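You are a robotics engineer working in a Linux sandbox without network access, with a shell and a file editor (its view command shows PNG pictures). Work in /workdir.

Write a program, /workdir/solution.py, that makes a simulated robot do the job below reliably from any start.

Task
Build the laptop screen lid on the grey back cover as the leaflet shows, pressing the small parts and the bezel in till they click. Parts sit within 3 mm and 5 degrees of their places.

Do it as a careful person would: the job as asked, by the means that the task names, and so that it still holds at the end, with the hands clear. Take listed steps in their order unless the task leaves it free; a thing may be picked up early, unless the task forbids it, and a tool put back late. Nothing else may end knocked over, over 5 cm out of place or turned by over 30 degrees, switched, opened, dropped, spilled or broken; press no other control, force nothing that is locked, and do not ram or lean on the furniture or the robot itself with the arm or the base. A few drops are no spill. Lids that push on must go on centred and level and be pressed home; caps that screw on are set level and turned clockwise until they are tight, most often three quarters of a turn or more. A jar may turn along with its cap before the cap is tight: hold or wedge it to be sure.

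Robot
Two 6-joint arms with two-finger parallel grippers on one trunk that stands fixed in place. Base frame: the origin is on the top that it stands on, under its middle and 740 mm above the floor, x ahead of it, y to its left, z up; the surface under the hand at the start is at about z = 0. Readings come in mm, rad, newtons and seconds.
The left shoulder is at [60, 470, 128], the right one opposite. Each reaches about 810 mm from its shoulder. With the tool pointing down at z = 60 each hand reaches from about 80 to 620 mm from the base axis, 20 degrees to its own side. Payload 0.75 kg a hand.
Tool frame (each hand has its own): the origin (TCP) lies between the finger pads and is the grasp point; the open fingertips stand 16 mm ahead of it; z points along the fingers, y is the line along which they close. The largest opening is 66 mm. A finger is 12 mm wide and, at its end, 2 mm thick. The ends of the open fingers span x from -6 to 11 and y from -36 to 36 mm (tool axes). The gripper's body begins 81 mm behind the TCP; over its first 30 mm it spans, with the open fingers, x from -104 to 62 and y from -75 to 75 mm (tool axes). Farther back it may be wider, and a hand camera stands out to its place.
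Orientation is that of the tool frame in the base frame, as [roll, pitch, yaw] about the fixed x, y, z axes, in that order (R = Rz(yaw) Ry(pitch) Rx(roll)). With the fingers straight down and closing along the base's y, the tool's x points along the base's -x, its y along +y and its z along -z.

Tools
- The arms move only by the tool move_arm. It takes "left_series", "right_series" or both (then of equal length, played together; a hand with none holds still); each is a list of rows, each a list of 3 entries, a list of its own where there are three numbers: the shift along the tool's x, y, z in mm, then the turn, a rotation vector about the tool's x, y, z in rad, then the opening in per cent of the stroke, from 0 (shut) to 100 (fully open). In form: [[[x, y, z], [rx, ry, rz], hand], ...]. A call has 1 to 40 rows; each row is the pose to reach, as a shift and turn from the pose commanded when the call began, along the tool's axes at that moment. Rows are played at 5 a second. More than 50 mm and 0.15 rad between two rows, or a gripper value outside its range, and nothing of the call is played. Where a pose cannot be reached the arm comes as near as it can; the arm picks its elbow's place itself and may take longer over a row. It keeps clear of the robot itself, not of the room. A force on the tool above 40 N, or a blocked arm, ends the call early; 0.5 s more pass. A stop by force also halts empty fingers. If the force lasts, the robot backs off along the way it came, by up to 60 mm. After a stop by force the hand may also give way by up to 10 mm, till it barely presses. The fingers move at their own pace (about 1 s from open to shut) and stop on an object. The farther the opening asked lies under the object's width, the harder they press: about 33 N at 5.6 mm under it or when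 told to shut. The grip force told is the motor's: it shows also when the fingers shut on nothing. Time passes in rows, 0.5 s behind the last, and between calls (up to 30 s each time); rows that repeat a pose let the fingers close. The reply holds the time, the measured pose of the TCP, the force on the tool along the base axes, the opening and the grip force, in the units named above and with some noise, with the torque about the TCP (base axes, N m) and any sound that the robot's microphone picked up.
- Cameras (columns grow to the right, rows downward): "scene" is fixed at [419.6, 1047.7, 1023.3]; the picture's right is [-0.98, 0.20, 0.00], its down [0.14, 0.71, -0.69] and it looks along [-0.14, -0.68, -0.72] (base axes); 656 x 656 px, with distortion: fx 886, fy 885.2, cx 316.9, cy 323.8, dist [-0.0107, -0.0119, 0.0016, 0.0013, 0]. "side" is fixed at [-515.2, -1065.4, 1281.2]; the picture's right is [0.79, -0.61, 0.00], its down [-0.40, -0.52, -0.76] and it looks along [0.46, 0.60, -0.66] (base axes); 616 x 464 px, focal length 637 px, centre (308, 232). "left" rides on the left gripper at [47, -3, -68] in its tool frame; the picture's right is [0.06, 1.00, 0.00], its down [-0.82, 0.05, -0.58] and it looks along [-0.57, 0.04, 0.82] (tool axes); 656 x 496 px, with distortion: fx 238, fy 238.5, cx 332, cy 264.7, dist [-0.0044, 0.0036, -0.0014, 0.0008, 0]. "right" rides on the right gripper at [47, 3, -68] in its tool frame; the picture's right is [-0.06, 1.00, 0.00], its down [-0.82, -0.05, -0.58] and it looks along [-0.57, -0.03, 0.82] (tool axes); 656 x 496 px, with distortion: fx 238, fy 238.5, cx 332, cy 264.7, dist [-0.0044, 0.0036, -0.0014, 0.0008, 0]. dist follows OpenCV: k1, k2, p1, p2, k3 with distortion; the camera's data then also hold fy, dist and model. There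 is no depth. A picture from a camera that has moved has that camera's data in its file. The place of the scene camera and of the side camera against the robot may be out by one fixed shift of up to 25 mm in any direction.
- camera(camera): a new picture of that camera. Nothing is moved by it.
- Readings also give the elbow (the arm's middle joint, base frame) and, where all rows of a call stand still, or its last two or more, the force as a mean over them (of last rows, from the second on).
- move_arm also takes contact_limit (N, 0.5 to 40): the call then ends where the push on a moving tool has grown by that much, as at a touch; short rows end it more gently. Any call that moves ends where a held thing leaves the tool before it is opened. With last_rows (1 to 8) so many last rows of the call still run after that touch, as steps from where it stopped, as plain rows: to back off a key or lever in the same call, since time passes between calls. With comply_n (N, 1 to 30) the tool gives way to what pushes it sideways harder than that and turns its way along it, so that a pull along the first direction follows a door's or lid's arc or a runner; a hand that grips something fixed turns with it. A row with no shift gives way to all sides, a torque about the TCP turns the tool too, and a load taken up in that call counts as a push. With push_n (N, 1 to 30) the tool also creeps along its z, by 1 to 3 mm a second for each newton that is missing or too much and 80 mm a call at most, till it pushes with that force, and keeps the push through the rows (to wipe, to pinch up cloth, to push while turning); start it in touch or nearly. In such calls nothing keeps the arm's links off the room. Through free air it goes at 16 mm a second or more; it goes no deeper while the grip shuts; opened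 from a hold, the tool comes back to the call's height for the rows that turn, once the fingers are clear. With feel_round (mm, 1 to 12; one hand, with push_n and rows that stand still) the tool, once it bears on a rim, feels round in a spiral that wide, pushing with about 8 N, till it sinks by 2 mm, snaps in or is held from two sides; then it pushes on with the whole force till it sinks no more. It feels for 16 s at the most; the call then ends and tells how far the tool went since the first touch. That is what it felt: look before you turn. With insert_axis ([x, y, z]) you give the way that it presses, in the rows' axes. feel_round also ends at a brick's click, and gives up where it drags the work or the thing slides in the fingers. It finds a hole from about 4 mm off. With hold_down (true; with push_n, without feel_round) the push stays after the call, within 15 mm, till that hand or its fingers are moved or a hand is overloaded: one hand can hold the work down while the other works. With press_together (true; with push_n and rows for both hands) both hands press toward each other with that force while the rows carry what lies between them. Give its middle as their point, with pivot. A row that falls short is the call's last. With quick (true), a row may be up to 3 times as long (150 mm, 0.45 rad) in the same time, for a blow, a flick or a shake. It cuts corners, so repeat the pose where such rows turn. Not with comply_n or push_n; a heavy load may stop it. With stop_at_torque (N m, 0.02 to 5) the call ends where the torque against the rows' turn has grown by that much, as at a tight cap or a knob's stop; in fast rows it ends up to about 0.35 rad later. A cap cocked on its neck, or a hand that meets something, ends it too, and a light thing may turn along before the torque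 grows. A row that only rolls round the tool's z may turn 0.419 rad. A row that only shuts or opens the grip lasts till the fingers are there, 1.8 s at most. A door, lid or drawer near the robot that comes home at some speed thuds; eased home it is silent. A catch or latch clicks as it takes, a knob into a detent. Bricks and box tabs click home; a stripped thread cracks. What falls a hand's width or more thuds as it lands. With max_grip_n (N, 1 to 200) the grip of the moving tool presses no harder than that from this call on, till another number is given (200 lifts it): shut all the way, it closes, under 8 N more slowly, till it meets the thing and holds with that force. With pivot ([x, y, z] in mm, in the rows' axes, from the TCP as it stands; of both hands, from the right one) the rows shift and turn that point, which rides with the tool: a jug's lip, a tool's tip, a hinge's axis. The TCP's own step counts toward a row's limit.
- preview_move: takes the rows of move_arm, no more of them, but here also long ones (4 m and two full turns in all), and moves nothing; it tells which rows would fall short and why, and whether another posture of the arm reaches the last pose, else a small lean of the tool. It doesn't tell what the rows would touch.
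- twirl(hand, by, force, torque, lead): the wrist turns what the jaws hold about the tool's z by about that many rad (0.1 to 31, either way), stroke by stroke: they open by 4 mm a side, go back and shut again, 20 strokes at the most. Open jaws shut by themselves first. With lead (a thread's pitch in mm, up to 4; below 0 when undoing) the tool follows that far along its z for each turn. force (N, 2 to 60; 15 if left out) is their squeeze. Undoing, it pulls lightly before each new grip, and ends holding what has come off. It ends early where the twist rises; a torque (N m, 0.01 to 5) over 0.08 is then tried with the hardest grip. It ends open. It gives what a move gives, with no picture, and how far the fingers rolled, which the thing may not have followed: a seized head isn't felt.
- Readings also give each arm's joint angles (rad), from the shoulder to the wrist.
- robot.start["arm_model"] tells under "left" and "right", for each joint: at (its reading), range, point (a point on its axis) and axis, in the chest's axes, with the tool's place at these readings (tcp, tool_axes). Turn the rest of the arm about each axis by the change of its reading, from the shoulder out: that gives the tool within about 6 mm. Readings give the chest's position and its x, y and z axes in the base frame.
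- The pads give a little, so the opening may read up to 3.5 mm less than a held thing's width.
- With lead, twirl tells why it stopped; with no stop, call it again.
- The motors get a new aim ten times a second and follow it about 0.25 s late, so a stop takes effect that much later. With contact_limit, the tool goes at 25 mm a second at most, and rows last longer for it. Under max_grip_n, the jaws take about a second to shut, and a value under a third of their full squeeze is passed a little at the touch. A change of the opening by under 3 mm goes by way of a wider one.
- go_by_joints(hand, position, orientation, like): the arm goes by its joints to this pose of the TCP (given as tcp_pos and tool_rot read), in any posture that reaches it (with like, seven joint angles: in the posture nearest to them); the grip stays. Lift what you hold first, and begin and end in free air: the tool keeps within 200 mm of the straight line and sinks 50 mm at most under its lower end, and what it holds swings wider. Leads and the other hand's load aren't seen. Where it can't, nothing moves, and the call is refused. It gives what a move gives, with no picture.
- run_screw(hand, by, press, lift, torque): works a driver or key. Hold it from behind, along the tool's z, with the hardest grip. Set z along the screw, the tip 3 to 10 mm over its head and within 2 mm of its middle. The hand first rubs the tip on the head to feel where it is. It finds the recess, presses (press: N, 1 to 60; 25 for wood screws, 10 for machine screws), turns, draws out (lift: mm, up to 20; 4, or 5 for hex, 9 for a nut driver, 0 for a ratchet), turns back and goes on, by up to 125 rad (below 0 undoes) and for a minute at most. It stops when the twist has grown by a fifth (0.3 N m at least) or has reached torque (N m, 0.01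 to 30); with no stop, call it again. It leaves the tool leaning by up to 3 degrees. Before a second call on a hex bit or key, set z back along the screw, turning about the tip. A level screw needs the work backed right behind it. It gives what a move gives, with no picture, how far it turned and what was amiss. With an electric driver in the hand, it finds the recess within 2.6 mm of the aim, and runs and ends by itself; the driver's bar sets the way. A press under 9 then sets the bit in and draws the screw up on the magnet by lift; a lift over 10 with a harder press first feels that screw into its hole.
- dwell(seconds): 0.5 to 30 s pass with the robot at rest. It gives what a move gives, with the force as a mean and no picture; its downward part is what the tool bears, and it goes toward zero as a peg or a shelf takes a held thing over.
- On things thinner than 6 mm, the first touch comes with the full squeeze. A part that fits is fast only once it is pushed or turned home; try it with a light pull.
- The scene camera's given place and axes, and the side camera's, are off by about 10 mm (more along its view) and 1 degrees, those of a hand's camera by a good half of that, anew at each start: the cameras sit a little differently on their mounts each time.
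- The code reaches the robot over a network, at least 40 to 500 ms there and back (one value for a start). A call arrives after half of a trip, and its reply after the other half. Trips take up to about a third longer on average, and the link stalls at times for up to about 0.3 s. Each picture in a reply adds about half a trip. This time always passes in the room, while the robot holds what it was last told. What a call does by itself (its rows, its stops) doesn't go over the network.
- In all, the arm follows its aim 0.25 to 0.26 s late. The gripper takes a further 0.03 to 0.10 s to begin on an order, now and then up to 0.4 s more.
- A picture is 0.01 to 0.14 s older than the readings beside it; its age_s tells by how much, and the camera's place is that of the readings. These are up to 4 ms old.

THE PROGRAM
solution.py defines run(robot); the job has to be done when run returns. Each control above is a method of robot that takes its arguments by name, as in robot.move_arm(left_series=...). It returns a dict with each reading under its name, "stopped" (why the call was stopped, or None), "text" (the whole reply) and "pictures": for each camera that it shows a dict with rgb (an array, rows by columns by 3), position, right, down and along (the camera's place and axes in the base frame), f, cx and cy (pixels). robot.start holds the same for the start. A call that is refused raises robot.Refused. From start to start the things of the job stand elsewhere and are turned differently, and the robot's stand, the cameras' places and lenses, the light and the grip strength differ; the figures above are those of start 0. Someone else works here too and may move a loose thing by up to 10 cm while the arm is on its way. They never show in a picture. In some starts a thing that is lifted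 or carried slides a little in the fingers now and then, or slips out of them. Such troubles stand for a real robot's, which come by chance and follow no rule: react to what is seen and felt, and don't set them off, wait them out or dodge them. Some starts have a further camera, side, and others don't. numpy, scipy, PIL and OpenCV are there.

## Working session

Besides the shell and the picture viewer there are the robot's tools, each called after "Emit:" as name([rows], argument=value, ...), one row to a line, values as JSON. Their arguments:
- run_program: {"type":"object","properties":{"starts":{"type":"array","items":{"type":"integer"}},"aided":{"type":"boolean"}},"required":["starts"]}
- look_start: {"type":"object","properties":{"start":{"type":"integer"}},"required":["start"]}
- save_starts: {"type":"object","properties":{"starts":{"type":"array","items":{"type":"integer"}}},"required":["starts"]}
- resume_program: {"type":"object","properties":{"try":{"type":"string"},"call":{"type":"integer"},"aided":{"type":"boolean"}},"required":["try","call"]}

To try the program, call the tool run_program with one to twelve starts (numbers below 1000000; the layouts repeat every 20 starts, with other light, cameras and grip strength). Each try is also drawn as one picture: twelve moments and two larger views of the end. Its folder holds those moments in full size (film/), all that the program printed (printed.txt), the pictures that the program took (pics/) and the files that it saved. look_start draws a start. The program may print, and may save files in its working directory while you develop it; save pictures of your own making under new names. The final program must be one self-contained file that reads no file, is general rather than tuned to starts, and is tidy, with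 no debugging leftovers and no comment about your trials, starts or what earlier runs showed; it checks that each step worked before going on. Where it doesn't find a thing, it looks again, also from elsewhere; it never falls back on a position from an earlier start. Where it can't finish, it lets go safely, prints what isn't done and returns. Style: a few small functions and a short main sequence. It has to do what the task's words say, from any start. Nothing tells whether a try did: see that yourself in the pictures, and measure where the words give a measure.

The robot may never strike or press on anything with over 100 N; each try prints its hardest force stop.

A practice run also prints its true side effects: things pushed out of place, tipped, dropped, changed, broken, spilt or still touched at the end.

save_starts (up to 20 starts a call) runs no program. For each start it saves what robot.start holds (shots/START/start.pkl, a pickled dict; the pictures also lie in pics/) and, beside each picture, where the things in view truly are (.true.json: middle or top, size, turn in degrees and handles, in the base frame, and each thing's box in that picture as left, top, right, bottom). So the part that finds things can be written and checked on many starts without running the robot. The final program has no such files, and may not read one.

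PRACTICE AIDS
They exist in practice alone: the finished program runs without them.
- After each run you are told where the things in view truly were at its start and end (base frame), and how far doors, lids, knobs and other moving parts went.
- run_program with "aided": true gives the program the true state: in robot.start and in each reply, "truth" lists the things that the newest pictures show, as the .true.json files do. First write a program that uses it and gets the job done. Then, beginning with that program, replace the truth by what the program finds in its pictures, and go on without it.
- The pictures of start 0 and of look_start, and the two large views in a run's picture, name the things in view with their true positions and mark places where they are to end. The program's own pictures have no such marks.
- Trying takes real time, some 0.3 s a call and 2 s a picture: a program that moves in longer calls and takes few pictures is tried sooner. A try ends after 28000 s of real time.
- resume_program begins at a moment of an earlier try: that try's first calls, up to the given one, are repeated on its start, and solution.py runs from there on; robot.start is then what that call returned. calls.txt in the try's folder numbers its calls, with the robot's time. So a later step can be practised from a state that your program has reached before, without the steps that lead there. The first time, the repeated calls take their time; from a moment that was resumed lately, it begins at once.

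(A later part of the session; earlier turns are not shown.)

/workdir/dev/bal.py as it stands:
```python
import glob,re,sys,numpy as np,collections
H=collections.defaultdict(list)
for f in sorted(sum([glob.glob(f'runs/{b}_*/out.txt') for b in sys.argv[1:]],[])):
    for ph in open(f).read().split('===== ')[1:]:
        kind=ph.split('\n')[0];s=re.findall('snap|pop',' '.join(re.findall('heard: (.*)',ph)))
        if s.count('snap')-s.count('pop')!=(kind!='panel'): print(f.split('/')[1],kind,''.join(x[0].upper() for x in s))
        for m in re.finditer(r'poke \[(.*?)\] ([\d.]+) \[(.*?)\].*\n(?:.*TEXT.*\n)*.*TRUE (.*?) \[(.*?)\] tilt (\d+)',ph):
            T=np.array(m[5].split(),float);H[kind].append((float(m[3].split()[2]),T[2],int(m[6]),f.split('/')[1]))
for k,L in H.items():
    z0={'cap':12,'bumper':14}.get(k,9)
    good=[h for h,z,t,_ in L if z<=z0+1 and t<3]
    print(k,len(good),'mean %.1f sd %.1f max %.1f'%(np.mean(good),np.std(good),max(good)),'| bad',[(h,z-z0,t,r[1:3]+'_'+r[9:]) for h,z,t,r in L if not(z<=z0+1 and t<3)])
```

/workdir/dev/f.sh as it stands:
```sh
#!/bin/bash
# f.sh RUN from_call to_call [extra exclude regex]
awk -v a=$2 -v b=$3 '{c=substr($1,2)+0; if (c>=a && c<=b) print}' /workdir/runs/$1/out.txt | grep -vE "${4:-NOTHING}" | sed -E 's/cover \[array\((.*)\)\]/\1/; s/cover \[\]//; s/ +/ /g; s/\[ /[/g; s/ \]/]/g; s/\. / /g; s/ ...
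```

Emit:
run_program(starts=[129,133,134,121,125,135,136,138,123,120,122,132], aided=true)

```text
start 129: the program ran to its end; ended at 1496 s after 708 calls; force stops 0; side effects: none; picture: runs/028_start129/film.png
truly, at the start (base frame, mm): new display panel middle [235.0, 320.0, 21.0], turned -5.0 degrees; left lid hinge middle [518.0, 101.0, 5.0], turned -180.0 degrees; hinge cap middle [188.0, -125.0, 4.0], turned -58.0 degrees; copper aerial middle [491.0, 257.0, 3.0], turned -73.0 degrees; white wire clip middle [408.0, 277.0, 3.0], turned 135.0 degrees; right lid hinge middle [281.0, -189.0, 5.0], turned -90.0 degrees; hinge cap middle [204.0, 31.0, 4.0], turned 168.0 degrees; copper aerial middle [518.0, -321.0, 3.0], turned 67.0 degrees; white wire clip middle [515.0, -235.0, 3.0], turned 88.0 degrees; green webcam board middle [192.0, 136.0, 3.0], turned 17.0 degrees; pink microphone middle [155.0, -169.0, 3.0], turned 89.0 degrees; gold lid catch middle [423.0, -192.0, 3.0], turned -79.0 degrees; new black bezel middle [342.0, -389.0, 14.0], turned 1.0 degrees; red bumper middle [201.0, -56.0, 4.0], turned 165.0 degrees; red bumper middle [441.0, -300.0, 4.0], turned -60.0 degrees; grey back cover middle [363.0, 0.0, 11.0], turned -90.0 degrees
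truly, at the end (base frame, mm): new display panel middle [367.0, 0.0, 23.0], turned -90.0 degrees; left lid hinge middle [309.0, 116.0, 14.0], turned -90.0 degrees; hinge cap middle [252.0, -112.0, 16.0], turned -90.0 degrees; copper aerial middle [455.0, 85.0, 12.0], turned -90.0 degrees; white wire clip middle [274.0, 55.0, 12.0], turned 90.0 degrees; right lid hinge middle [308.0, -115.0, 14.0], turned -89.0 degrees; hinge cap middle [253.0, 112.0, 17.0], turned 89.0 degrees; white wire clip middle [274.0, -55.0, 12.0], turned -90.0 degrees; green webcam board middle [454.0, 0.0, 12.0], turned -90.0 degrees; pink microphone middle [455.0, 46.0, 12.0], turned 90.0 degrees; new black bezel middle [363.0, 0.0, 14.0], turned -90.0 degrees; red bumper middle [454.0, 126.0, 18.0], turned 90.0 degrees; red bumper middle [453.0, -126.0, 18.0], turned -90.0 degrees; thumb nut middle [388.0, 732.0, 63.0], turned -90.0 degrees; red brace middle [388.0, 800.0, 52.0], turned -90.0 degrees; drive caddy middle [388.0, 800.0, 43.0], turned -90.0 degrees
a part came unclicked as the cap went in, and could not be set home again

start 133: the program ran to its end; ended at 1163 s after 548 calls; force stops 0; side effects: none; picture: runs/028_start133/film.png
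truly, at the start (base frame, mm): new display panel middle [326.0, -20.0, 25.0], turned 43.0 degrees; left lid hinge middle [468.0, 51.0, 5.0], turned -180.0 degrees; hinge cap middle [490.0, 319.0, 4.0], turned 136.0 degrees; copper aerial middle [323.0, 175.0, 3.0], turned 149.0 degrees; white wire clip middle [366.0, 244.0, 3.0], turned -83.0 degrees; right lid hinge middle [468.0, -150.0, 5.0], turned 0.0 degrees; hinge cap middle [278.0, -263.0, 4.0], turned -62.0 degrees; copper aerial middle [522.0, -313.0, 3.0], turned 117.0 degrees; white wire clip middle [418.0, -237.0, 3.0], turned -156.0 degrees; green webcam board middle [423.0, 182.0, 3.0], turned -176.0 degrees; pink microphone middle [137.0, -145.0, 3.0], turned -177.0 degrees; gold lid catch middle [338.0, -440.0, 3.0], turned -89.0 degrees; new black bezel middle [328.0, -423.0, 17.0], turned 0.0 degrees; red bumper middle [83.0, 22.0, 4.0], turned 94.0 degrees; red bumper middle [435.0, -279.0, 4.0], turned 168.0 degrees; grey back cover middle [313.0, -50.0, 11.0], turned -90.0 degrees
truly, at the end (base frame, mm): new display panel middle [316.0, -50.0, 23.0], turned -90.0 degrees; left lid hinge middle [258.0, 66.0, 14.0], turned -90.0 degrees; hinge cap middle [203.0, -162.0, 16.0], turned 91.0 degrees; copper aerial middle [404.0, 36.0, 12.0], turned 90.0 degrees; right lid hinge middle [259.0, -166.0, 14.0], turned -90.0 degrees; hinge cap middle [202.0, 62.0, 16.0], turned -90.0 degrees; copper aerial middle [405.0, -134.0, 12.0], turned 90.0 degrees; green webcam board middle [404.0, -49.0, 12.0], turned 90.0 degrees; new black bezel middle [313.0, -50.0, 14.0], turned -90.0 degrees; red bumper middle [402.0, 77.0, 18.0], turned -90.0 degrees; red bumper middle [404.0, -175.0, 18.0],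 turned 91.0 degrees; thumb nut middle [338.0, 682.0, 63.0], turned -90.0 degrees; red brace middle [338.0, 750.0, 52.0], turned -90.0 degrees; drive caddy middle [338.0, 750.0, 43.0], turned -90.0 degrees; blue air duct middle [361.0, 750.0, 27.0], turned -90.0 degrees; open computer case middle [338.0, 750.0, 32.0], turned -90.0 degrees

start 134: the program ran to its end; ended at 1216 s after 629 calls; force stops 0; side effects: none; picture: runs/028_start134/film.png
truly, at the start (base frame, mm): new display panel middle [364.0, -11.0, 27.0], turned 46.0 degrees; left lid hinge middle [518.0, 0.0, 5.0], turned -180.0 degrees; hinge cap middle [183.0, 148.0, 4.0], turned -40.0 degrees; copper aerial middle [417.0, 309.0, 3.0], turned 74.0 degrees; white wire clip middle [210.0, 44.0, 3.0], turned -75.0 degrees; right lid hinge middle [518.0, -200.0, 5.0], turned 0.0 degrees; hinge cap middle [184.0, -109.0, 4.0], turned -81.0 degrees; copper aerial middle [181.0, -221.0, 3.0], turned -104.0 degrees; white wire clip middle [449.0, -312.0, 3.0], turned -107.0 degrees; green webcam board middle [141.0, 48.0, 3.0], turned 59.0 degrees; pink microphone middle [213.0, -269.0, 3.0], turned 35.0 degrees; gold lid catch middle [380.0, -317.0, 3.0], turned -86.0 degrees; new black bezel middle [378.0, -465.0, 17.0], turned 0.0 degrees; red bumper middle [364.0, 237.0, 4.0], turned 117.0 degrees; red bumper middle [553.0, -371.0, 4.0], turned -143.0 degrees; grey back cover middle [363.0, -100.0, 11.0], turned -90.0 degrees
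truly, at the end (base frame, mm): new display panel middle [366.0, -100.0, 23.0], turned -90.0 degrees; left lid hinge middle [308.0, 15.0, 14.0], turned -90.0 degrees; hinge cap middle [253.0, -213.0, 16.0], turned -89.0 degrees; copper aerial middle [454.0, -15.0, 12.0], turned -90.0 degrees; white wire clip middle [274.0, -156.0, 12.0], turned -90.0 degrees; right lid hinge middle [309.0, -216.0, 14.0], turned -90.0 degrees; hinge cap middle [252.0, 11.0, 16.0], turned -90.0 degrees; copper aerial middle [455.0, -185.0, 12.0], turned 90.0 degrees; white wire clip middle [274.0, -46.0, 12.0], turned -90.0 degrees; green webcam board middle [454.0, -100.0, 12.0], turned -90.0 degrees; pink microphone middle [454.0, -54.0, 12.0], turned -90.0 degrees; new black bezel middle [363.0, -100.0, 14.0], turned -90.0 degrees; red bumper middle [452.0, 26.0, 18.0], turned 90.0 degrees; red bumper middle [454.0, -226.0, 18.0], turned 90.0 degrees; thumb nut middle [388.0, 632.0, 63.0], turned -90.0 degrees; red brace middle [388.0, 700.0, 52.0], turned -90.0 degrees

start 121: the program ran to its end; ended at 1079 s after 541 calls; force stops 0; side effects: none; picture: runs/028_start121/film.png
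truly, at the start (base frame, mm): new display panel middle [312.0, 199.0, 26.0], turned 104.0 degrees; left lid hinge middle [518.0, 51.0, 5.0], turned -180.0 degrees; hinge cap middle [90.0, 27.0, 4.0], turned -48.0 degrees; copper aerial middle [182.0, -108.0, 3.0], turned -94.0 degrees; white wire clip middle [201.0, -33.0, 3.0], turned 65.0 degrees; right lid hinge middle [396.0, -496.0, 5.0], turned -178.0 degrees; hinge cap middle [109.0, -193.0, 4.0], turned 139.0 degrees; copper aerial middle [524.0, -282.0, 3.0], turned -80.0 degrees; white wire clip middle [142.0, 61.0, 3.0], turned -39.0 degrees; green webcam board middle [486.0, 215.0, 3.0], turned 42.0 degrees; pink microphone middle [150.0, -342.0, 3.0], turned 122.0 degrees; gold lid catch middle [195.0, -198.0, 3.0], turned -16.0 degrees; new black bezel middle [378.0, -415.0, 17.0], turned 0.0 degrees; red bumper middle [392.0, 425.0, 4.0], turned 2.0 degrees; red bumper middle [424.0, -386.0, 4.0], turned 148.0 degrees; grey back cover middle [363.0, -50.0, 11.0], turned -90.0 degrees
truly, at the end (base frame, mm): new display panel middle [366.0, -50.0, 23.0], turned -90.0 degrees; left lid hinge middle [309.0, 66.0, 14.0], turned -90.0 degrees; hinge cap middle [253.0, 62.0, 16.0], turned -90.0 degrees; copper aerial middle [455.0, -135.0, 12.0], turned 90.0 degrees; white wire clip middle [275.0, 5.0, 12.0], turned 90.0 degrees; right lid hinge middle [309.0, -166.0, 14.0], turned -90.0 degrees; hinge cap middle [253.0, -162.0, 16.0], turned 90.0 degrees; copper aerial middle [455.0, 35.0, 12.0], turned -90.0 degrees; white wire clip middle [275.0, -105.0, 12.0], turned 90.0 degrees; green webcam board middle [455.0, -50.0, 12.0], turned -90.0 degrees; pink microphone middle [455.0, -4.0, 12.0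], turned -90.0 degrees; gold lid catch middle [455.0, -96.0, 12.0], turned 90.0 degrees; new black bezel middle [364.0, -50.0, 14.0], turned -90.0 degrees; red bumper middle [453.0, 76.0, 18.0], turned 90.0 degrees; red bumper middle [454.0, -176.0, 18.0], turned 90.0 degrees; thumb nut middle [388.0, 682.0, 63.0], turned -90.0 degrees
the clip is not where it was seen

start 125: the program ran to its end; ended at 1142 s after 514 calls; force stops 0; side effects: none; picture: runs/028_start125/film.png
truly, at the start (base frame, mm): new display panel middle [360.0, 388.0, 22.0], turned 171.0 degrees; left lid hinge middle [468.0, 50.0, 5.0], turned -180.0 degrees; hinge cap middle [134.0, 17.0, 4.0], turned 146.0 degrees; copper aerial middle [192.0, 222.0, 3.0], turned -72.0 degrees; white wire clip middle [170.0, -171.0, 3.0], turned 33.0 degrees; right lid hinge middle [522.0, -368.0, 5.0], turned -97.0 degrees; hinge cap middle [233.0, -249.0, 4.0], turned 41.0 degrees; copper aerial middle [182.0, -270.0, 3.0], turned 77.0 degrees; white wire clip middle [350.0, -264.0, 3.0], turned 142.0 degrees; green webcam board middle [263.0, 179.0, 3.0], turned -43.0 degrees; pink microphone middle [335.0, -366.0, 3.0], turned -87.0 degrees; gold lid catch middle [460.0, -194.0, 3.0], turned 77.0 degrees; new black bezel middle [328.0, -415.0, 17.0], turned 0.0 degrees; red bumper middle [86.0, -17.0, 4.0], turned -33.0 degrees; red bumper middle [419.0, -274.0, 4.0], turned 73.0 degrees; grey back cover middle [313.0, -50.0, 11.0], turned -90.0 degrees
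truly, at the end (base frame, mm): new display panel middle [317.0, -50.0, 23.0], turned -90.0 degrees; left lid hinge middle [259.0, 66.0, 14.0], turned -90.0 degrees; hinge cap middle [203.0, 62.0, 16.0], turned 90.0 degrees; copper aerial middle [405.0, 35.0, 12.0], turned 90.0 degrees; white wire clip middle [225.0, -105.0, 12.0], turned -90.0 degrees; right lid hinge middle [259.0, -166.0, 14.0], turned -90.0 degrees; hinge cap middle [203.0, -162.0, 16.0], turned -90.0 degrees; copper aerial middle [405.0, -135.0, 12.0], turned -90.0 degrees; white wire clip middle [224.0, 5.0, 12.0], turned 90.0 degrees; green webcam board middle [405.0, -50.0, 12.0], turned 90.0 degrees; new black bezel middle [314.0, -50.0, 14.0], turned -90.0 degrees; red bumper middle [403.0, 76.0, 18.0], turned 90.0 degrees; red bumper middle [404.0, -176.0, 18.0], turned -90.0 degrees; thumb nut middle [338.0, 682.0, 63.0], turned -90.0 degrees; red brace middle [338.0, 750.0, 52.0], turned -90.0 degrees; drive caddy middle [338.0, 750.0, 43.0], turned -90.0 degrees

start 135: the program ran to its end; ended at 1354 s after 630 calls; force stops 0; side effects: none; picture: runs/028_start135/film.png
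truly, at the start (base frame, mm): new display panel middle [247.0, 241.0, 23.0], turned -125.0 degrees; left lid hinge middle [518.0, 0.0, 5.0], turned -180.0 degrees; hinge cap middle [278.0, 122.0, 4.0], turned -90.0 degrees; copper aerial middle [417.0, 152.0, 3.0], turned 85.0 degrees; white wire clip middle [483.0, 99.0, 3.0], turned 42.0 degrees; right lid hinge middle [581.0, -386.0, 5.0], turned 86.0 degrees; hinge cap middle [133.0, -115.0, 4.0], turned 161.0 degrees; copper aerial middle [489.0, -466.0, 3.0], turned 63.0 degrees; white wire clip middle [385.0, -291.0, 3.0], turned 12.0 degrees; green webcam board middle [122.0, 167.0, 3.0], turned -104.0 degrees; pink microphone middle [373.0, -542.0, 3.0], turned -68.0 degrees; gold lid catch middle [109.0, -214.0, 3.0], turned 101.0 degrees; new black bezel middle [378.0, -478.0, 14.0], turned -1.0 degrees; red bumper middle [343.0, -420.0, 4.0], turned -59.0 degrees; grey back cover middle [363.0, -100.0, 11.0], turned -90.0 degrees; screen lid leaflet middle [649.0, -100.0, 133.0], turned -90.0 degrees
truly, at the end (base frame, mm): new display panel middle [367.0, -101.0, 23.0], turned -90.0 degrees; left lid hinge middle [309.0, 15.0, 14.0], turned -90.0 degrees; hinge cap middle [253.0, -212.0, 16.0], turned -90.0 degrees; copper aerial middle [455.0, -16.0, 12.0], turned -90.0 degrees; right lid hinge middle [309.0, -216.0, 14.0], turned -90.0 degrees; hinge cap middle [253.0, 12.0, 16.0], turned 89.0 degrees; copper aerial middle [454.0, -186.0, 12.0], turned -90.0 degrees; green webcam board middle [455.0, -101.0, 12.0], turned -90.0 degrees; pink microphone middle [455.0, -55.0, 12.0], turned 90.0 degrees; gold lid catch middle [455.0, -147.0, 12.0], turned 90.0 degrees; new black bezel middle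 [363.0, -100.0, 14.0], turned -90.0 degrees; red bumper middle [454.0, 25.0, 18.0], turned 90.0 degrees; red bumper middle [453.0, -227.0, 18.0], turned -90.0 degrees; thumb nut middle [388.0, 632.0, 63.0], turned -90.0 degrees; red brace middle [388.0, 700.0, 52.0], turned -90.0 degrees; drive caddy middle [388.0, 700.0, 43.0], turned -90.0 degrees
the cap is not where it was seen

start 136: the program ran to its end; ended at 1098 s after 521 calls; force stops 0; side effects: none; picture: runs/028_start136/film.png
truly, at the start (base frame, mm): new display panel middle [178.0, 244.0, 22.0], turned -129.0 degrees; left lid hinge middle [333.0, 388.0, 5.0], turned 35.0 degrees; hinge cap middle [66.0, 145.0, 4.0], turned 160.0 degrees; copper aerial middle [466.0, 170.0, 3.0], turned 179.0 degrees; right lid hinge middle [468.0, -50.0, 5.0], turned 0.0 degrees; hinge cap middle [327.0, -247.0, 4.0], turned 137.0 degrees; copper aerial middle [50.0, -158.0, 3.0], turned -153.0 degrees; white wire clip middle [384.0, -159.0, 3.0], turned 84.0 degrees; green webcam board middle [453.0, 254.0, 3.0], turned -157.0 degrees; pink microphone middle [355.0, -197.0, 3.0], turned -79.0 degrees; gold lid catch middle [312.0, -158.0, 3.0], turned -71.0 degrees; new black bezel middle [328.0, -315.0, 17.0], turned 0.0 degrees; red bumper middle [52.0, 46.0, 4.0], turned -165.0 degrees; grey back cover middle [313.0, 50.0, 11.0], turned -90.0 degrees; screen lid leaflet middle [599.0, 50.0, 133.0], turned -90.0 degrees
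truly, at the end (base frame, mm): new display panel middle [316.0, 50.0, 23.0], turned -90.0 degrees; left lid hinge middle [259.0, 166.0, 14.0], turned -90.0 degrees; hinge cap middle [203.0, 163.0, 16.0], turned 90.0 degrees; copper aerial middle [405.0, 135.0, 12.0], turned 90.0 degrees; right lid hinge middle [259.0, -65.0, 14.0], turned -90.0 degrees; hinge cap middle [203.0, -61.0, 16.0], turned 90.0 degrees; copper aerial middle [404.0, -35.0, 12.0], turned -91.0 degrees; white wire clip middle [224.0, -4.0, 12.0], turned -90.0 degrees; green webcam board middle [405.0, 50.0, 12.0], turned 90.0 degrees; gold lid catch middle [404.0, 4.0, 12.0], turned 91.0 degrees; new black bezel middle [313.0, 50.0, 14.0], turned -90.0 degrees; red bumper middle [403.0, 176.0, 18.0], turned 90.0 degrees; red bumper middle [403.0, -76.0, 18.0], turned 91.0 degrees; thumb nut middle [338.0, 782.0, 63.0], turned -90.0 degrees; red brace middle [338.0, 850.0, 52.0], turned -90.0 degrees; drive caddy middle [338.0, 850.0, 43.0], turned -90.0 degrees
the left arm was stopped: out of reach

start 138: the program ran to its end; ended at 1135 s after 542 calls; force stops 0; side effects: none; picture: runs/028_start138/film.png
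truly, at the start (base frame, mm): new display panel middle [355.0, 74.0, 26.0], turned 15.0 degrees; left lid hinge middle [518.0, 101.0, 5.0], turned -180.0 degrees; hinge cap middle [303.0, 224.0, 4.0], turned 166.0 degrees; copper aerial middle [104.0, -15.0, 3.0], turned -134.0 degrees; white wire clip middle [107.0, 34.0, 3.0], turned -28.0 degrees; right lid hinge middle [455.0, -225.0, 5.0], turned -85.0 degrees; hinge cap middle [249.0, -235.0, 4.0], turned -14.0 degrees; copper aerial middle [347.0, -191.0, 3.0], turned 122.0 degrees; white wire clip middle [391.0, -347.0, 3.0], turned 17.0 degrees; green webcam board middle [428.0, 234.0, 3.0], turned 169.0 degrees; pink microphone middle [226.0, -67.0, 3.0], turned -33.0 degrees; gold lid catch middle [500.0, -330.0, 3.0], turned 25.0 degrees; new black bezel middle [378.0, -365.0, 17.0], turned 0.0 degrees; red bumper middle [174.0, 173.0, 4.0], turned 42.0 degrees; red bumper middle [197.0, -131.0, 4.0], turned 90.0 degrees; grey back cover middle [363.0, 0.0, 11.0], turned -90.0 degrees
truly, at the end (base frame, mm): new display panel middle [367.0, 1.0, 23.0], turned -90.0 degrees; left lid hinge middle [309.0, 116.0, 14.0], turned -90.0 degrees; hinge cap middle [253.0, 112.0, 16.0], turned 90.0 degrees; copper aerial middle [455.0, 85.0, 12.0], turned -90.0 degrees; white wire clip middle [274.0, 55.0, 12.0], turned 90.0 degrees; right lid hinge middle [309.0, -115.0, 14.0], turned -90.0 degrees; hinge cap middle [253.0, -112.0, 16.0], turned -90.0 degrees; copper aerial middle [455.0, -85.0, 12.0], turned -90.0 degrees; white wire clip middle [275.0, -55.0, 12.0], turned 90.0 degrees; green webcam board middle [455.0, 0.0, 12.0], turned 90.0 degrees; pink microphone middle [455.0, 46.0, 12.0],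 turned -90.0 degrees; new black bezel middle [364.0, 0.0, 14.0], turned -90.0 degrees; red bumper middle [453.0, 126.0, 18.0], turned -90.0 degrees; red bumper middle [454.0, -126.0, 18.0], turned 90.0 degrees; thumb nut middle [388.0, 732.0, 63.0], turned -90.0 degrees; red brace middle [388.0, 800.0, 52.0], turned -90.0 degrees

start 123: the program ran to its end; ended at 1106 s after 581 calls; force stops 0; side effects: none; picture: runs/028_start123/film.png
truly, at the start (base frame, mm): new display panel middle [152.0, 114.0, 15.0], turned -85.0 degrees; left lid hinge middle [518.0, 0.0, 5.0], turned -180.0 degrees; hinge cap middle [456.0, 103.0, 4.0], turned 6.0 degrees; copper aerial middle [288.0, 143.0, 3.0], turned 151.0 degrees; white wire clip middle [332.0, 112.0, 3.0], turned 129.0 degrees; right lid hinge middle [518.0, -200.0, 5.0], turned 0.0 degrees; hinge cap middle [188.0, -98.0, 4.0], turned -7.0 degrees; copper aerial middle [385.0, -459.0, 3.0], turned -127.0 degrees; white wire clip middle [516.0, -307.0, 3.0], turned -41.0 degrees; pink microphone middle [284.0, -307.0, 3.0], turned 148.0 degrees; gold lid catch middle [188.0, -285.0, 3.0], turned 40.0 degrees; new black bezel middle [378.0, -465.0, 17.0], turned 0.0 degrees; red bumper middle [375.0, 114.0, 4.0], turned -65.0 degrees; red bumper middle [149.0, -168.0, 4.0], turned 156.0 degrees; grey back cover middle [363.0, -100.0, 11.0], turned -90.0 degrees; screen lid leaflet middle [649.0, -100.0, 133.0], turned -90.0 degrees
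truly, at the end (base frame, mm): new display panel middle [366.0, -100.0, 23.0], turned -90.0 degrees; left lid hinge middle [308.0, 15.0, 14.0], turned -90.0 degrees; hinge cap middle [252.0, 11.0, 16.0], turned -90.0 degrees; copper aerial middle [454.0, -15.0, 12.0], turned 91.0 degrees; right lid hinge middle [309.0, -216.0, 14.0], turned -89.0 degrees; hinge cap middle [253.0, -213.0, 16.0], turned -89.0 degrees; copper aerial middle [455.0, -185.0, 12.0], turned 90.0 degrees; new black bezel middle [363.0, -100.0, 14.0], turned -90.0 degrees; red bumper middle [452.0, 26.0, 18.0], turned 90.0 degrees; red bumper middle [454.0, -226.0, 18.0], turned 90.0 degrees; thumb nut middle [388.0, 632.0, 63.0], turned -90.0 degrees; red brace middle [388.0, 700.0, 52.0], turned -90.0 degrees; drive caddy middle [388.0, 700.0, 43.0], turned -90.0 degrees; blue air duct middle [411.0, 700.0, 27.0], turned -90.0 degrees; open computer case middle [388.0, 700.0, 32.0], turned -90.0 degrees; thumb nut middle [388.0, 768.0, 63.0], turned -90.0 degrees
the panel is not where it was seen

start 120: the program ran to its end; ended at 1018 s after 511 calls; force stops 0; side effects: none; picture: runs/028_start120/film.png
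truly, at the start (base frame, mm): new display panel middle [352.0, 73.0, 25.0], turned 7.0 degrees; left lid hinge middle [387.0, 324.0, 5.0], turned -4.0 degrees; hinge cap middle [130.0, 186.0, 4.0], turned -77.0 degrees; copper aerial middle [143.0, 117.0, 3.0], turned 63.0 degrees; white wire clip middle [258.0, -132.0, 3.0], turned -44.0 degrees; right lid hinge middle [518.0, -50.0, 5.0], turned 0.0 degrees; hinge cap middle [353.0, -167.0, 4.0], turned -88.0 degrees; copper aerial middle [169.0, -87.0, 3.0], turned -110.0 degrees; white wire clip middle [227.0, 137.0, 3.0], turned 168.0 degrees; green webcam board middle [363.0, 474.0, 3.0], turned 136.0 degrees; pink microphone middle [162.0, -187.0, 3.0], turned -168.0 degrees; gold lid catch middle [212.0, -172.0, 3.0], turned 37.0 degrees; new black bezel middle [375.0, -306.0, 17.0], turned 1.0 degrees; red bumper middle [141.0, 331.0, 4.0], turned -64.0 degrees; red bumper middle [489.0, -171.0, 4.0], turned -65.0 degrees; grey back cover middle [363.0, 50.0, 11.0], turned -90.0 degrees
truly, at the end (base frame, mm): new display panel middle [366.0, 50.0, 23.0], turned -90.0 degrees; left lid hinge middle [308.0, 166.0, 14.0], turned -91.0 degrees; hinge cap middle [252.0, 162.0, 16.0], turned -90.0 degrees; copper aerial middle [454.0, 135.0, 12.0], turned -90.0 degrees; white wire clip middle [274.0, -5.0, 12.0], turned -90.0 degrees; right lid hinge middle [308.0, -65.0, 14.0], turned -90.0 degrees; hinge cap middle [252.0, -62.0, 16.0], turned -90.0 degrees; copper aerial middle [454.0, -35.0, 12.0], turned 90.0 degrees; green webcam board middle [454.0, 50.0, 12.0], turned 90.0 degrees; new black bezel middle [363.0, 50.0, 14.0], turned -90.0 degrees; red bumper middle [453.0, 176.0, 18.0], turned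 -90.0 degrees; red bumper middle [452.0, -76.0, 18.0], turned -90.0 degrees; thumb nut middle [388.0, 782.0, 63.0], turned -90.0 degrees; red brace middle [388.0, 850.0, 52.0], turned -90.0 degrees; drive caddy middle [388.0, 850.0, 43.0], turned -90.0 degrees
the bumper is not where it was seen

start 122: the program ran to its end; ended at 875 s after 481 calls; force stops 0; side effects: none; picture: runs/028_start122/film.png
truly, at the start (base frame, mm): new display panel middle [264.0, 301.0, 23.0], turned 108.0 degrees; left lid hinge middle [517.0, 90.0, 5.0], turned 180.0 degrees; hinge cap middle [197.0, -195.0, 4.0], turned 159.0 degrees; copper aerial middle [373.0, 145.0, 3.0], turned -170.0 degrees; white wire clip middle [146.0, 67.0, 3.0], turned -79.0 degrees; right lid hinge middle [518.0, -150.0, 5.0], turned 0.0 degrees; hinge cap middle [398.0, -287.0, 4.0], turned 15.0 degrees; copper aerial middle [327.0, -278.0, 3.0], turned 7.0 degrees; white wire clip middle [116.0, -206.0, 3.0], turned 63.0 degrees; green webcam board middle [83.0, -13.0, 3.0], turned 32.0 degrees; pink microphone middle [61.0, -120.0, 3.0], turned -20.0 degrees; gold lid catch middle [233.0, -242.0, 3.0], turned 40.0 degrees; new black bezel middle [376.0, -417.0, 17.0], turned 1.0 degrees; red bumper middle [222.0, -95.0, 4.0], turned 87.0 degrees; red bumper middle [393.0, -445.0, 4.0], turned -54.0 degrees; grey back cover middle [363.0, -50.0, 11.0], turned -90.0 degrees
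truly, at the end (base frame, mm): new display panel middle [366.0, -49.0, 23.0], turned -90.0 degrees; left lid hinge middle [309.0, 66.0, 14.0], turned -90.0 degrees; hinge cap middle [253.0, -161.0, 16.0], turned 90.0 degrees; copper aerial middle [455.0, 36.0, 12.0], turned 90.0 degrees; white wire clip middle [275.0, 6.0, 12.0], turned -90.0 degrees; right lid hinge middle [309.0, -165.0, 14.0], turned -90.0 degrees; hinge cap middle [253.0, 63.0, 16.0], turned 90.0 degrees; copper aerial middle [455.0, -134.0, 12.0], turned -90.0 degrees; white wire clip middle [275.0, -104.0, 12.0], turned -90.0 degrees; green webcam board middle [455.0, -49.0, 12.0], turned -90.0 degrees; pink microphone middle [455.0, -3.0, 12.0], turned -90.0 degrees; gold lid catch middle [455.0, -95.0, 12.0], turned -90.0 degrees; new black bezel middle [364.0, -49.0, 14.0], turned -90.0 degrees; red bumper middle [454.0, -175.0, 18.0], turned 90.0 degrees; red bumper middle [453.0, 77.0, 18.0], turned 90.0 degrees; thumb nut middle [388.0, 682.0, 63.0], turned -90.0 degrees
the right arm was stopped: stopped in row 9 (right hand): the held thing left the tool; the commanded pose is now the measured one

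start 132: the program ran to its end; ended at 1055 s after 523 calls; force stops 0; side effects: none; picture: runs/028_start132/film.png
truly, at the start (base frame, mm): new display panel middle [321.0, 421.0, 24.0], turned 140.0 degrees; left lid hinge middle [141.0, 69.0, 5.0], turned -152.0 degrees; hinge cap middle [393.0, 225.0, 4.0], turned -178.0 degrees; copper aerial middle [295.0, 209.0, 3.0], turned 111.0 degrees; white wire clip middle [389.0, 327.0, 3.0], turned -139.0 degrees; right lid hinge middle [518.0, -100.0, 5.0], turned 0.0 degrees; hinge cap middle [404.0, -288.0, 4.0], turned 80.0 degrees; copper aerial middle [147.0, -87.0, 3.0], turned -112.0 degrees; white wire clip middle [193.0, -69.0, 3.0], turned -25.0 degrees; green webcam board middle [533.0, 273.0, 3.0], turned -100.0 degrees; pink microphone middle [355.0, -296.0, 3.0], turned -18.0 degrees; gold lid catch middle [315.0, -231.0, 3.0], turned 161.0 degrees; new black bezel middle [378.0, -365.0, 17.0], turned 0.0 degrees; red bumper middle [245.0, 178.0, 4.0], turned -149.0 degrees; red bumper middle [346.0, -220.0, 4.0], turned 40.0 degrees; grey back cover middle [363.0, 0.0, 11.0], turned -90.0 degrees
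truly, at the end (base frame, mm): new display panel middle [367.0, 1.0, 23.0], turned -90.0 degrees; left lid hinge middle [309.0, 116.0, 14.0], turned -90.0 degrees; hinge cap middle [253.0, 113.0, 16.0], turned 90.0 degrees; copper aerial middle [455.0, 85.0, 12.0], turned 91.0 degrees; right lid hinge middle [309.0, -115.0, 14.0], turned -90.0 degrees; hinge cap middle [253.0, -111.0, 16.0], turned -90.0 degrees; copper aerial middle [455.0, -85.0, 12.0], turned 90.0 degrees; white wire clip middle [274.0, -54.0, 12.0], turned -90.0 degrees; green webcam board middle [455.0, 0.0, 12.0], turned -90.0 degrees; pink microphone middle [455.0, 46.0, 12.0], turned -90.0 degrees; new black bezel middle [364.0, 0.0, 14.0], turned -90.0 degrees; red bumper middle [453.0, 127.0, 18.0], turned 90.0 degrees; red bumper middle [454.0, -125.0, 18.0], turned -90.0 degrees; thumb nut middle [388.0, 732.0, 63.0], turned -90.0 degrees; red brace middle [388.0, 800.0, 52.0], turned -90.0 degrees; drive caddy middle [388.0, 800.0, 43.0], turned -90.0 degrees
the aerial is not where it was seen
```

```bash
cd /workdir; python3 dev/bal.py 028; grep -E "TRUE panel|move panel|PRINT|off \[[1-9]" runs/028_start129/out.txt | cut -c1-170 | head -8; grep -E "heard|=====" runs/028_start129/out.txt | tail -16 | cut -c1-150
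```

```text
028_start129 cap SPPPSSP
left hinge 1 mean 2.9 sd 0.0 max 2.9 | bad []
microphone 11 mean 1.8 sd 0.5 max 2.7 | bad []
webcam 11 mean 1.9 sd 0.5 max 2.5 | bad []
catch 9 mean 1.3 sd 0.6 max 2.3 | bad []
bezel 14 mean -0.7 sd 1.2 max 2.1 | bad [(0.2, np.float64(2.0), 0, '28_135'), (0.1, np.float64(2.0), 0, '28_135')]
bumper 19 mean 1.3 sd 0.8 max 2.6 | bad []
aerial 18 mean 2.0 sd 0.5 max 2.6 | bad []
clip 4 mean 0.8 sd 0.4 max 1.1 | bad []
cap 3 mean -0.1 sd 0.2 max 0.2 | bad []
[306 714s] == move panel left 0.5 grasp [  3.5  85.3   7.7   0.   10.  180. ] from [258.6 311.1  11.7  -4.3  -1.   81.5] to [371.7 -15.7  12.    0.    0.   -3. ]
[315 729s]  TRUE panel [-129.  321.   29.    0.    0.   85.] tilt 2 [29.0, 63.0] est-true [0.8 0.5 7. ] cover [array([1., 0.])]
[315 729s] travel left [379.5  69.3  44.1   1.4  10.  177.4] [15. 34.] off [22, 0]
[319 742s]  TRUE panel [ 2.  2. 11.  0.  0.  0.] tilt 15 [11.0, 76.0] est-true [-1.1 -0.5 27. ] cover [array([1., 0.])]
[324 752s]  TRUE panel [ 3.  0. 11.  0.  0.  1.] tilt 2 [11.0, 39.0] est-true [ 0.5 -0.3  6.2] cover [array([0., 0.])]
[328 757s]  TRUE panel [ 3. -1. 11.  0.  0.  1.] tilt 2 [11.0, 43.0] est-true [1.6 0.6 7.6] cover [array([0., 0.])]
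[336 768s]  TRUE panel [ 3. -1. 11.  0.  0.  1.] tilt 3 [11.0, 47.0] est-true [ 1.5 -0.4  9.5] cover [array([0., 0.])]
[341 776s]  TRUE panel [-2.  0. 26.  0.  0.  1.] tilt 2 [26.0, 57.0] est-true [ 0.5 -0.2  5.8] cover [array([0., 1.])]
[432 945s]   TEXT heard: snap
[434 948s] ===== cap
[452 983s]   TEXT heard: snap
[457 990s] ===== cap
[474 1027s]   TEXT heard: snap, pop
[521 1118s]   TEXT heard: pop
[552 1184s]   TEXT heard: pop
[561 1205s]   TEXT heard: snap
[590 1264s]   TEXT heard: snap
[601 1284s]   TEXT heard: pop
[605 1292s] ===== bumper
[634 1349s]   TEXT heard: snap
[636 1353s] ===== bumper
[696 1472s]   TEXT heard: snap
[697 1474s]   TEXT heard: pop
[705 1488s]   TEXT heard: snap
```

```bash
cd /workdir && dev/f.sh 028_start129 457 710 "loose|fix|travel|large|see|miss|width|TRUE" | cut -c1-150
```

```text
[457] SITS cap 0.8 [0 0 0.7 0 0 0]
[457] ===== cap
[457] == move cap right 1.5 grasp [0 0 4.6 0 0 0] from [188.1 -132 -0.1 -0 0 29.5] to [252.3 -121.6 12 0 0 -3]
[464] at grasp [-0.2 0.7 0.5 0.2 -0 0.1] bias [0.1 -1.6 1.1 1.3 -1.2 0.6]
[473] press 0 [-0.5 -0.5 -0.3 -0.7 0.1 0.1] [-0.1, -0.5, 0.9] 29.3
[473] TOUCH cap [-0.5 -0.5 -0.3 -0.7 0.1 0.1]
[474] TEXT heard: snap, pop
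[474] press 2 [-0.3 -0.6 -2.6 -0.8 0.1 -0] [-0.8, -1.8, 3.3] 29.3
[475] press 4 [-0.3 -0.1 -2.9 -0.8 0.2 0.1] [-1.4, -1.1, 10.9] 29.3
[480] SITS cap 0.65 [0 0 0.7 0 0 0]
[485] poke [-110.7 -112 20] 0 [0 1.1 0.4 0.2 0 -0.5] [1.0, -1.7, 2.0]
[486] poke [-110.7 -112 20] 2 [-0.1 1.1 0.3 -0 0.1 -0.5] [-1.7, -2.9, 6.2]
[487] poke [-110.7 -112 20] 4 [-0.1 1.3 0.2 -0 0.1 -0.5] [-0.9, -2.2, 11.0]
[494] poke [-110.7 -104.5 20] 0 [0.3 0.8 -0 0.4 -0.4 -0.1] [-0.9, -2.9, 3.1]
[495] poke [-110.7 -104.5 20] 2 [0.2 0.9 -0.2 0.2 -0.3 -0.1] [-1.8, -2.6, 6.3]
[496] poke [-110.7 -104.5 20] 4 [0.2 1.1 -0.3 0.2 -0.2 -0.1] [-1.2, -2.4, 10.1]
[502] poke [-110.7 -119.5 20] 0 [-0.8 0.6 0.2 0.2 0.5 0.3] [-1.3, -2.2, 1.4]
[503] poke [-110.7 -119.5 20] 2 [-0.8 0.6 -0.1 -0 0.6 0.3] [-2.0, -1.8, 6.2]
[504] poke [-110.7 -119.5 20] 4 [-0.8 0.5 -0.2 -0.1 0.6 0.3] [-1.6, -2.7, 10.0]
[510] poke [-110.7 -112 20] 0 [0 0.2 0.2 -0 -0.4 0.1] [-1.5, -2.3, 4.2]
[511] poke [-110.7 -112 20] 2 [0.1 0.4 0.1 -0.2 -0.3 0.1] [-1.3, -3.2, 6.9]
[512] poke [-110.7 -112 20] 4 [0.1 0.4 -0 -0.3 -0.1 0.3] [-1.5, -3.5, 11.8]
[518] at grasp [0.9 0.7 -0.5 0.5 -0.4 -0.1] bias [0.1 -1.1 3.2 0.6 -1.6 0.5]
[520] tug right hinge cap [-0.1 -0.7 0.7 -0.6 0.1 0.1] [1.0, 1.5, -1.9]
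[521] TEXT heard: pop
[521] tug right hinge cap [0.1 -1.2 2.1 -0.6 0 0.1] [0.7, -1.6, 0.3]
[522] tug right hinge cap [0.3 -0.6 4.1 -0.5 0 0.1] [0.9, 0.8, -0.1]
[532] poke [-86 0 18.1] 3 [0 0.2 -0.2 -0.3 -0.2 -0] [-1.8, -3.7, 7.2]
[533] poke [-86 0 18.1] 7 [0.1 0.6 -0.3 -0.3 -0.2 -0] [-1.0, -2.4, 15.0]
[534] poke [-86 0 18.1] 10 [0.1 0.7 -0.3 -0.4 -0.3 -0] [-1.5, -1.0, 19.5]
[535] poke [-86 0 18.1] 13 [0.1 1 -0.4 -0.6 -0.2 -0] [-1.6, -2.9, 24.4]
[542] poke [-110.7 112 20] 0 [0.4 -0.7 0.8 -0.2 -0 -0.1] [-0.4, 3.0, 4.3]
[543] poke [-110.7 112 20] 2 [0.4 -0.8 0.7 -0.2 -0 -0.1] [-1.2, 1.4, 9.0]
[544] poke [-110.7 112 20] 4 [0.4 -0.8 0.6 -0.1 -0 -0.1] [-2.3, 2.4, 11.5]
[549] at grasp [0.1 0.3 -0.3 0.2 0.4 -0.1] bias [-0.4 -2.9 0.9 -0.5 2 -1.6]
[551] tug left hinge cap [-1 1.1 0.5 0.3 0.3 0.1] [-0.4, 0.7, -2.2]
[552] TEXT heard: pop
[552] tug left hinge cap [-1.1 1.5 3 0.4 0.3 0.1] [-0.2, -0.3, 0.3]
[553] tug left hinge cap [-0.6 0.1 6 0.3 0.2 0.1] [0.9, -1.7, 0.4]
[561] TEXT heard: snap
[561] poke [-110.7 -112 20] 0 [0.2 0.4 0.4 0.2 0.2 0.1] [-1.5, -0.8, 1.8]
[562] poke [-110.7 -112 20] 2 [0.3 0.7 0.2 0.3 0.2 0.1] [-0.4, 0.6, 7.9]
[563] poke [-110.7 -112 20] 4 [0.3 1 0.1 0.3 0.2 0.1] [-0.5, -0.6, 10.2]
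[569] at grasp [-0.1 -0.5 0 -0.5 0.3 -0.2] bias [-0 -1.5 2.8 0.9 -1.9 -0.1]
[571] tug right hinge cap [-0.9 0.1 0.9 0.5 0.2 0.2] [-0.7, 0.9, -0.1]
[572] tug right hinge cap [-0.4 -0 1.5 0.4 0.2 0.2] [1.4, 0.4, -0.8]
[573] tug right hinge cap [-0.6 -0.9 1.7 0.1 0.2 0.2] [0.3, 0.1, -0.4]
[580] poke [-86 0 18.1] 3 [0.2 1.7 0.6 0.1 -0.4 0.1] [-1.2, -1.3, 9.3]
[581] poke [-86 0 18.1] 7 [0.2 1.8 0.5 -0.1 -0.3 0] [-2.3, -4.7, 15.1]
[582] poke [-86 0 18.1] 10 [0.2 1.9 0.4 -0.3 -0.1 0] [-1.5, -4.7, 19.1]
[583] poke [-86 0 18.1] 13 [0.2 2.1 0.3 -0.3 -0.1 0.1] [-1.0, -0.4, 26.2]
[590] TEXT heard: snap
[590] poke [-110.7 112 20] 0 [0.3 0.3 0.1 0.5 -0.6 0.2] [-1.4, 2.0, 2.4]
[591] poke [-110.7 112 20] 2 [0.3 0.3 0 0.6 -0.5 0.3] [-1.5, 1.9, 7.1]
[592] poke [-110.7 112 20] 4 [0.3 0.2 -0.1 0.6 -0.5 0.3] [-1.2, 2.3, 11.0]
[598] at grasp [-0.4 -0.4 0 0 0.5 0.2] bias [-0.5 -1.7 0.7 -0.6 0.8 -1.8]
[600] tug left hinge cap [-0.3 0.3 0.5 -0 0.1 -0.1] [0.9, 0.0, -0.8]
[601] TEXT heard: pop
[601] tug left hinge cap [0.3 -0.6 2.8 0 0.1 -0.1] [-0.5, -0.6, 0.0]
[602] tug left hinge cap [0.4 -1.1 3.8 0 0.1 -0.1] [0.4, -0.6, -1.4]
[605] PRINT a part came unclicked as the cap went in, and could not be set home again
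[605] ===== bumper
[605] == move bumper left 0.0 grasp [0 0 3.8 0 0 90] from [203.5 -64.3 -0.1 -0 -0 68.8] to [465.1 105.6 14 0 0 -3]
[612] at grasp [0.1 -0.3 0.5 0.1 -0.1 0.1] bias [-0.3 -1.6 1.9 -0.6 -0.8 -1.1]
[624] press 0 [-0.4 -0.1 1.2 0.2 0.8 0.1] [-2.6, 3.5, 3.4] 6.1
[624] TOUCH bumper [-0.4 -0.1 1.2 0.2 0.8 0.1]
[625] press 3 [-0.3 -0.1 1 0.4 0.9 0.1] [-3.1, 3.7, 9.5] 6.1
[630] SITS bumper 0.9 [0 0 0.7 0 0 0]
[634] TEXT heard: snap
[634] poke [90 126 22] 0 [0.6 -0.5 1.8 0.2 -0.2 -0] [-0.9, 1.6, 4.1]
[636] ===== bumper
[673] == move bumper right 4.4 grasp [-0 -0.5 4.5 0 10 90] from [430.3 -319 -0.1 -0 0 22] to [452 -146 14 0 0 -3]
[682] at grasp [0 -0.8 -0.5 -0.4 0.2 -0] bias [-0.5 0.3 4.3 -1 -4.4 0.3]
[695] press 0 [-0.7 -0.1 1.3 0 0.6 -0.1] [-4.1, -2.8, 1.8] 6.1
[695] TOUCH bumper [-0.7 -0.1 1.3 0 0.6 -0.1]
[696] TEXT heard: snap
[696] press 3 [-0.5 0.2 0.6 0 0.6 -0.1] [-3.1, -3.1, 5.8] 6.1
[697] TEXT heard: pop
[701] SITS bumper 0.93 [0 0 0.7 0 0 0]
[705] TEXT heard: snap
[705] poke [90 -126 22] 0 [0.1 0.1 1.2 -0.1 0.4 0] [-3.6, -1.6, 2.1]
[708] END ['snap', 'pop', 'snap'] real 2356 cpu 174
```

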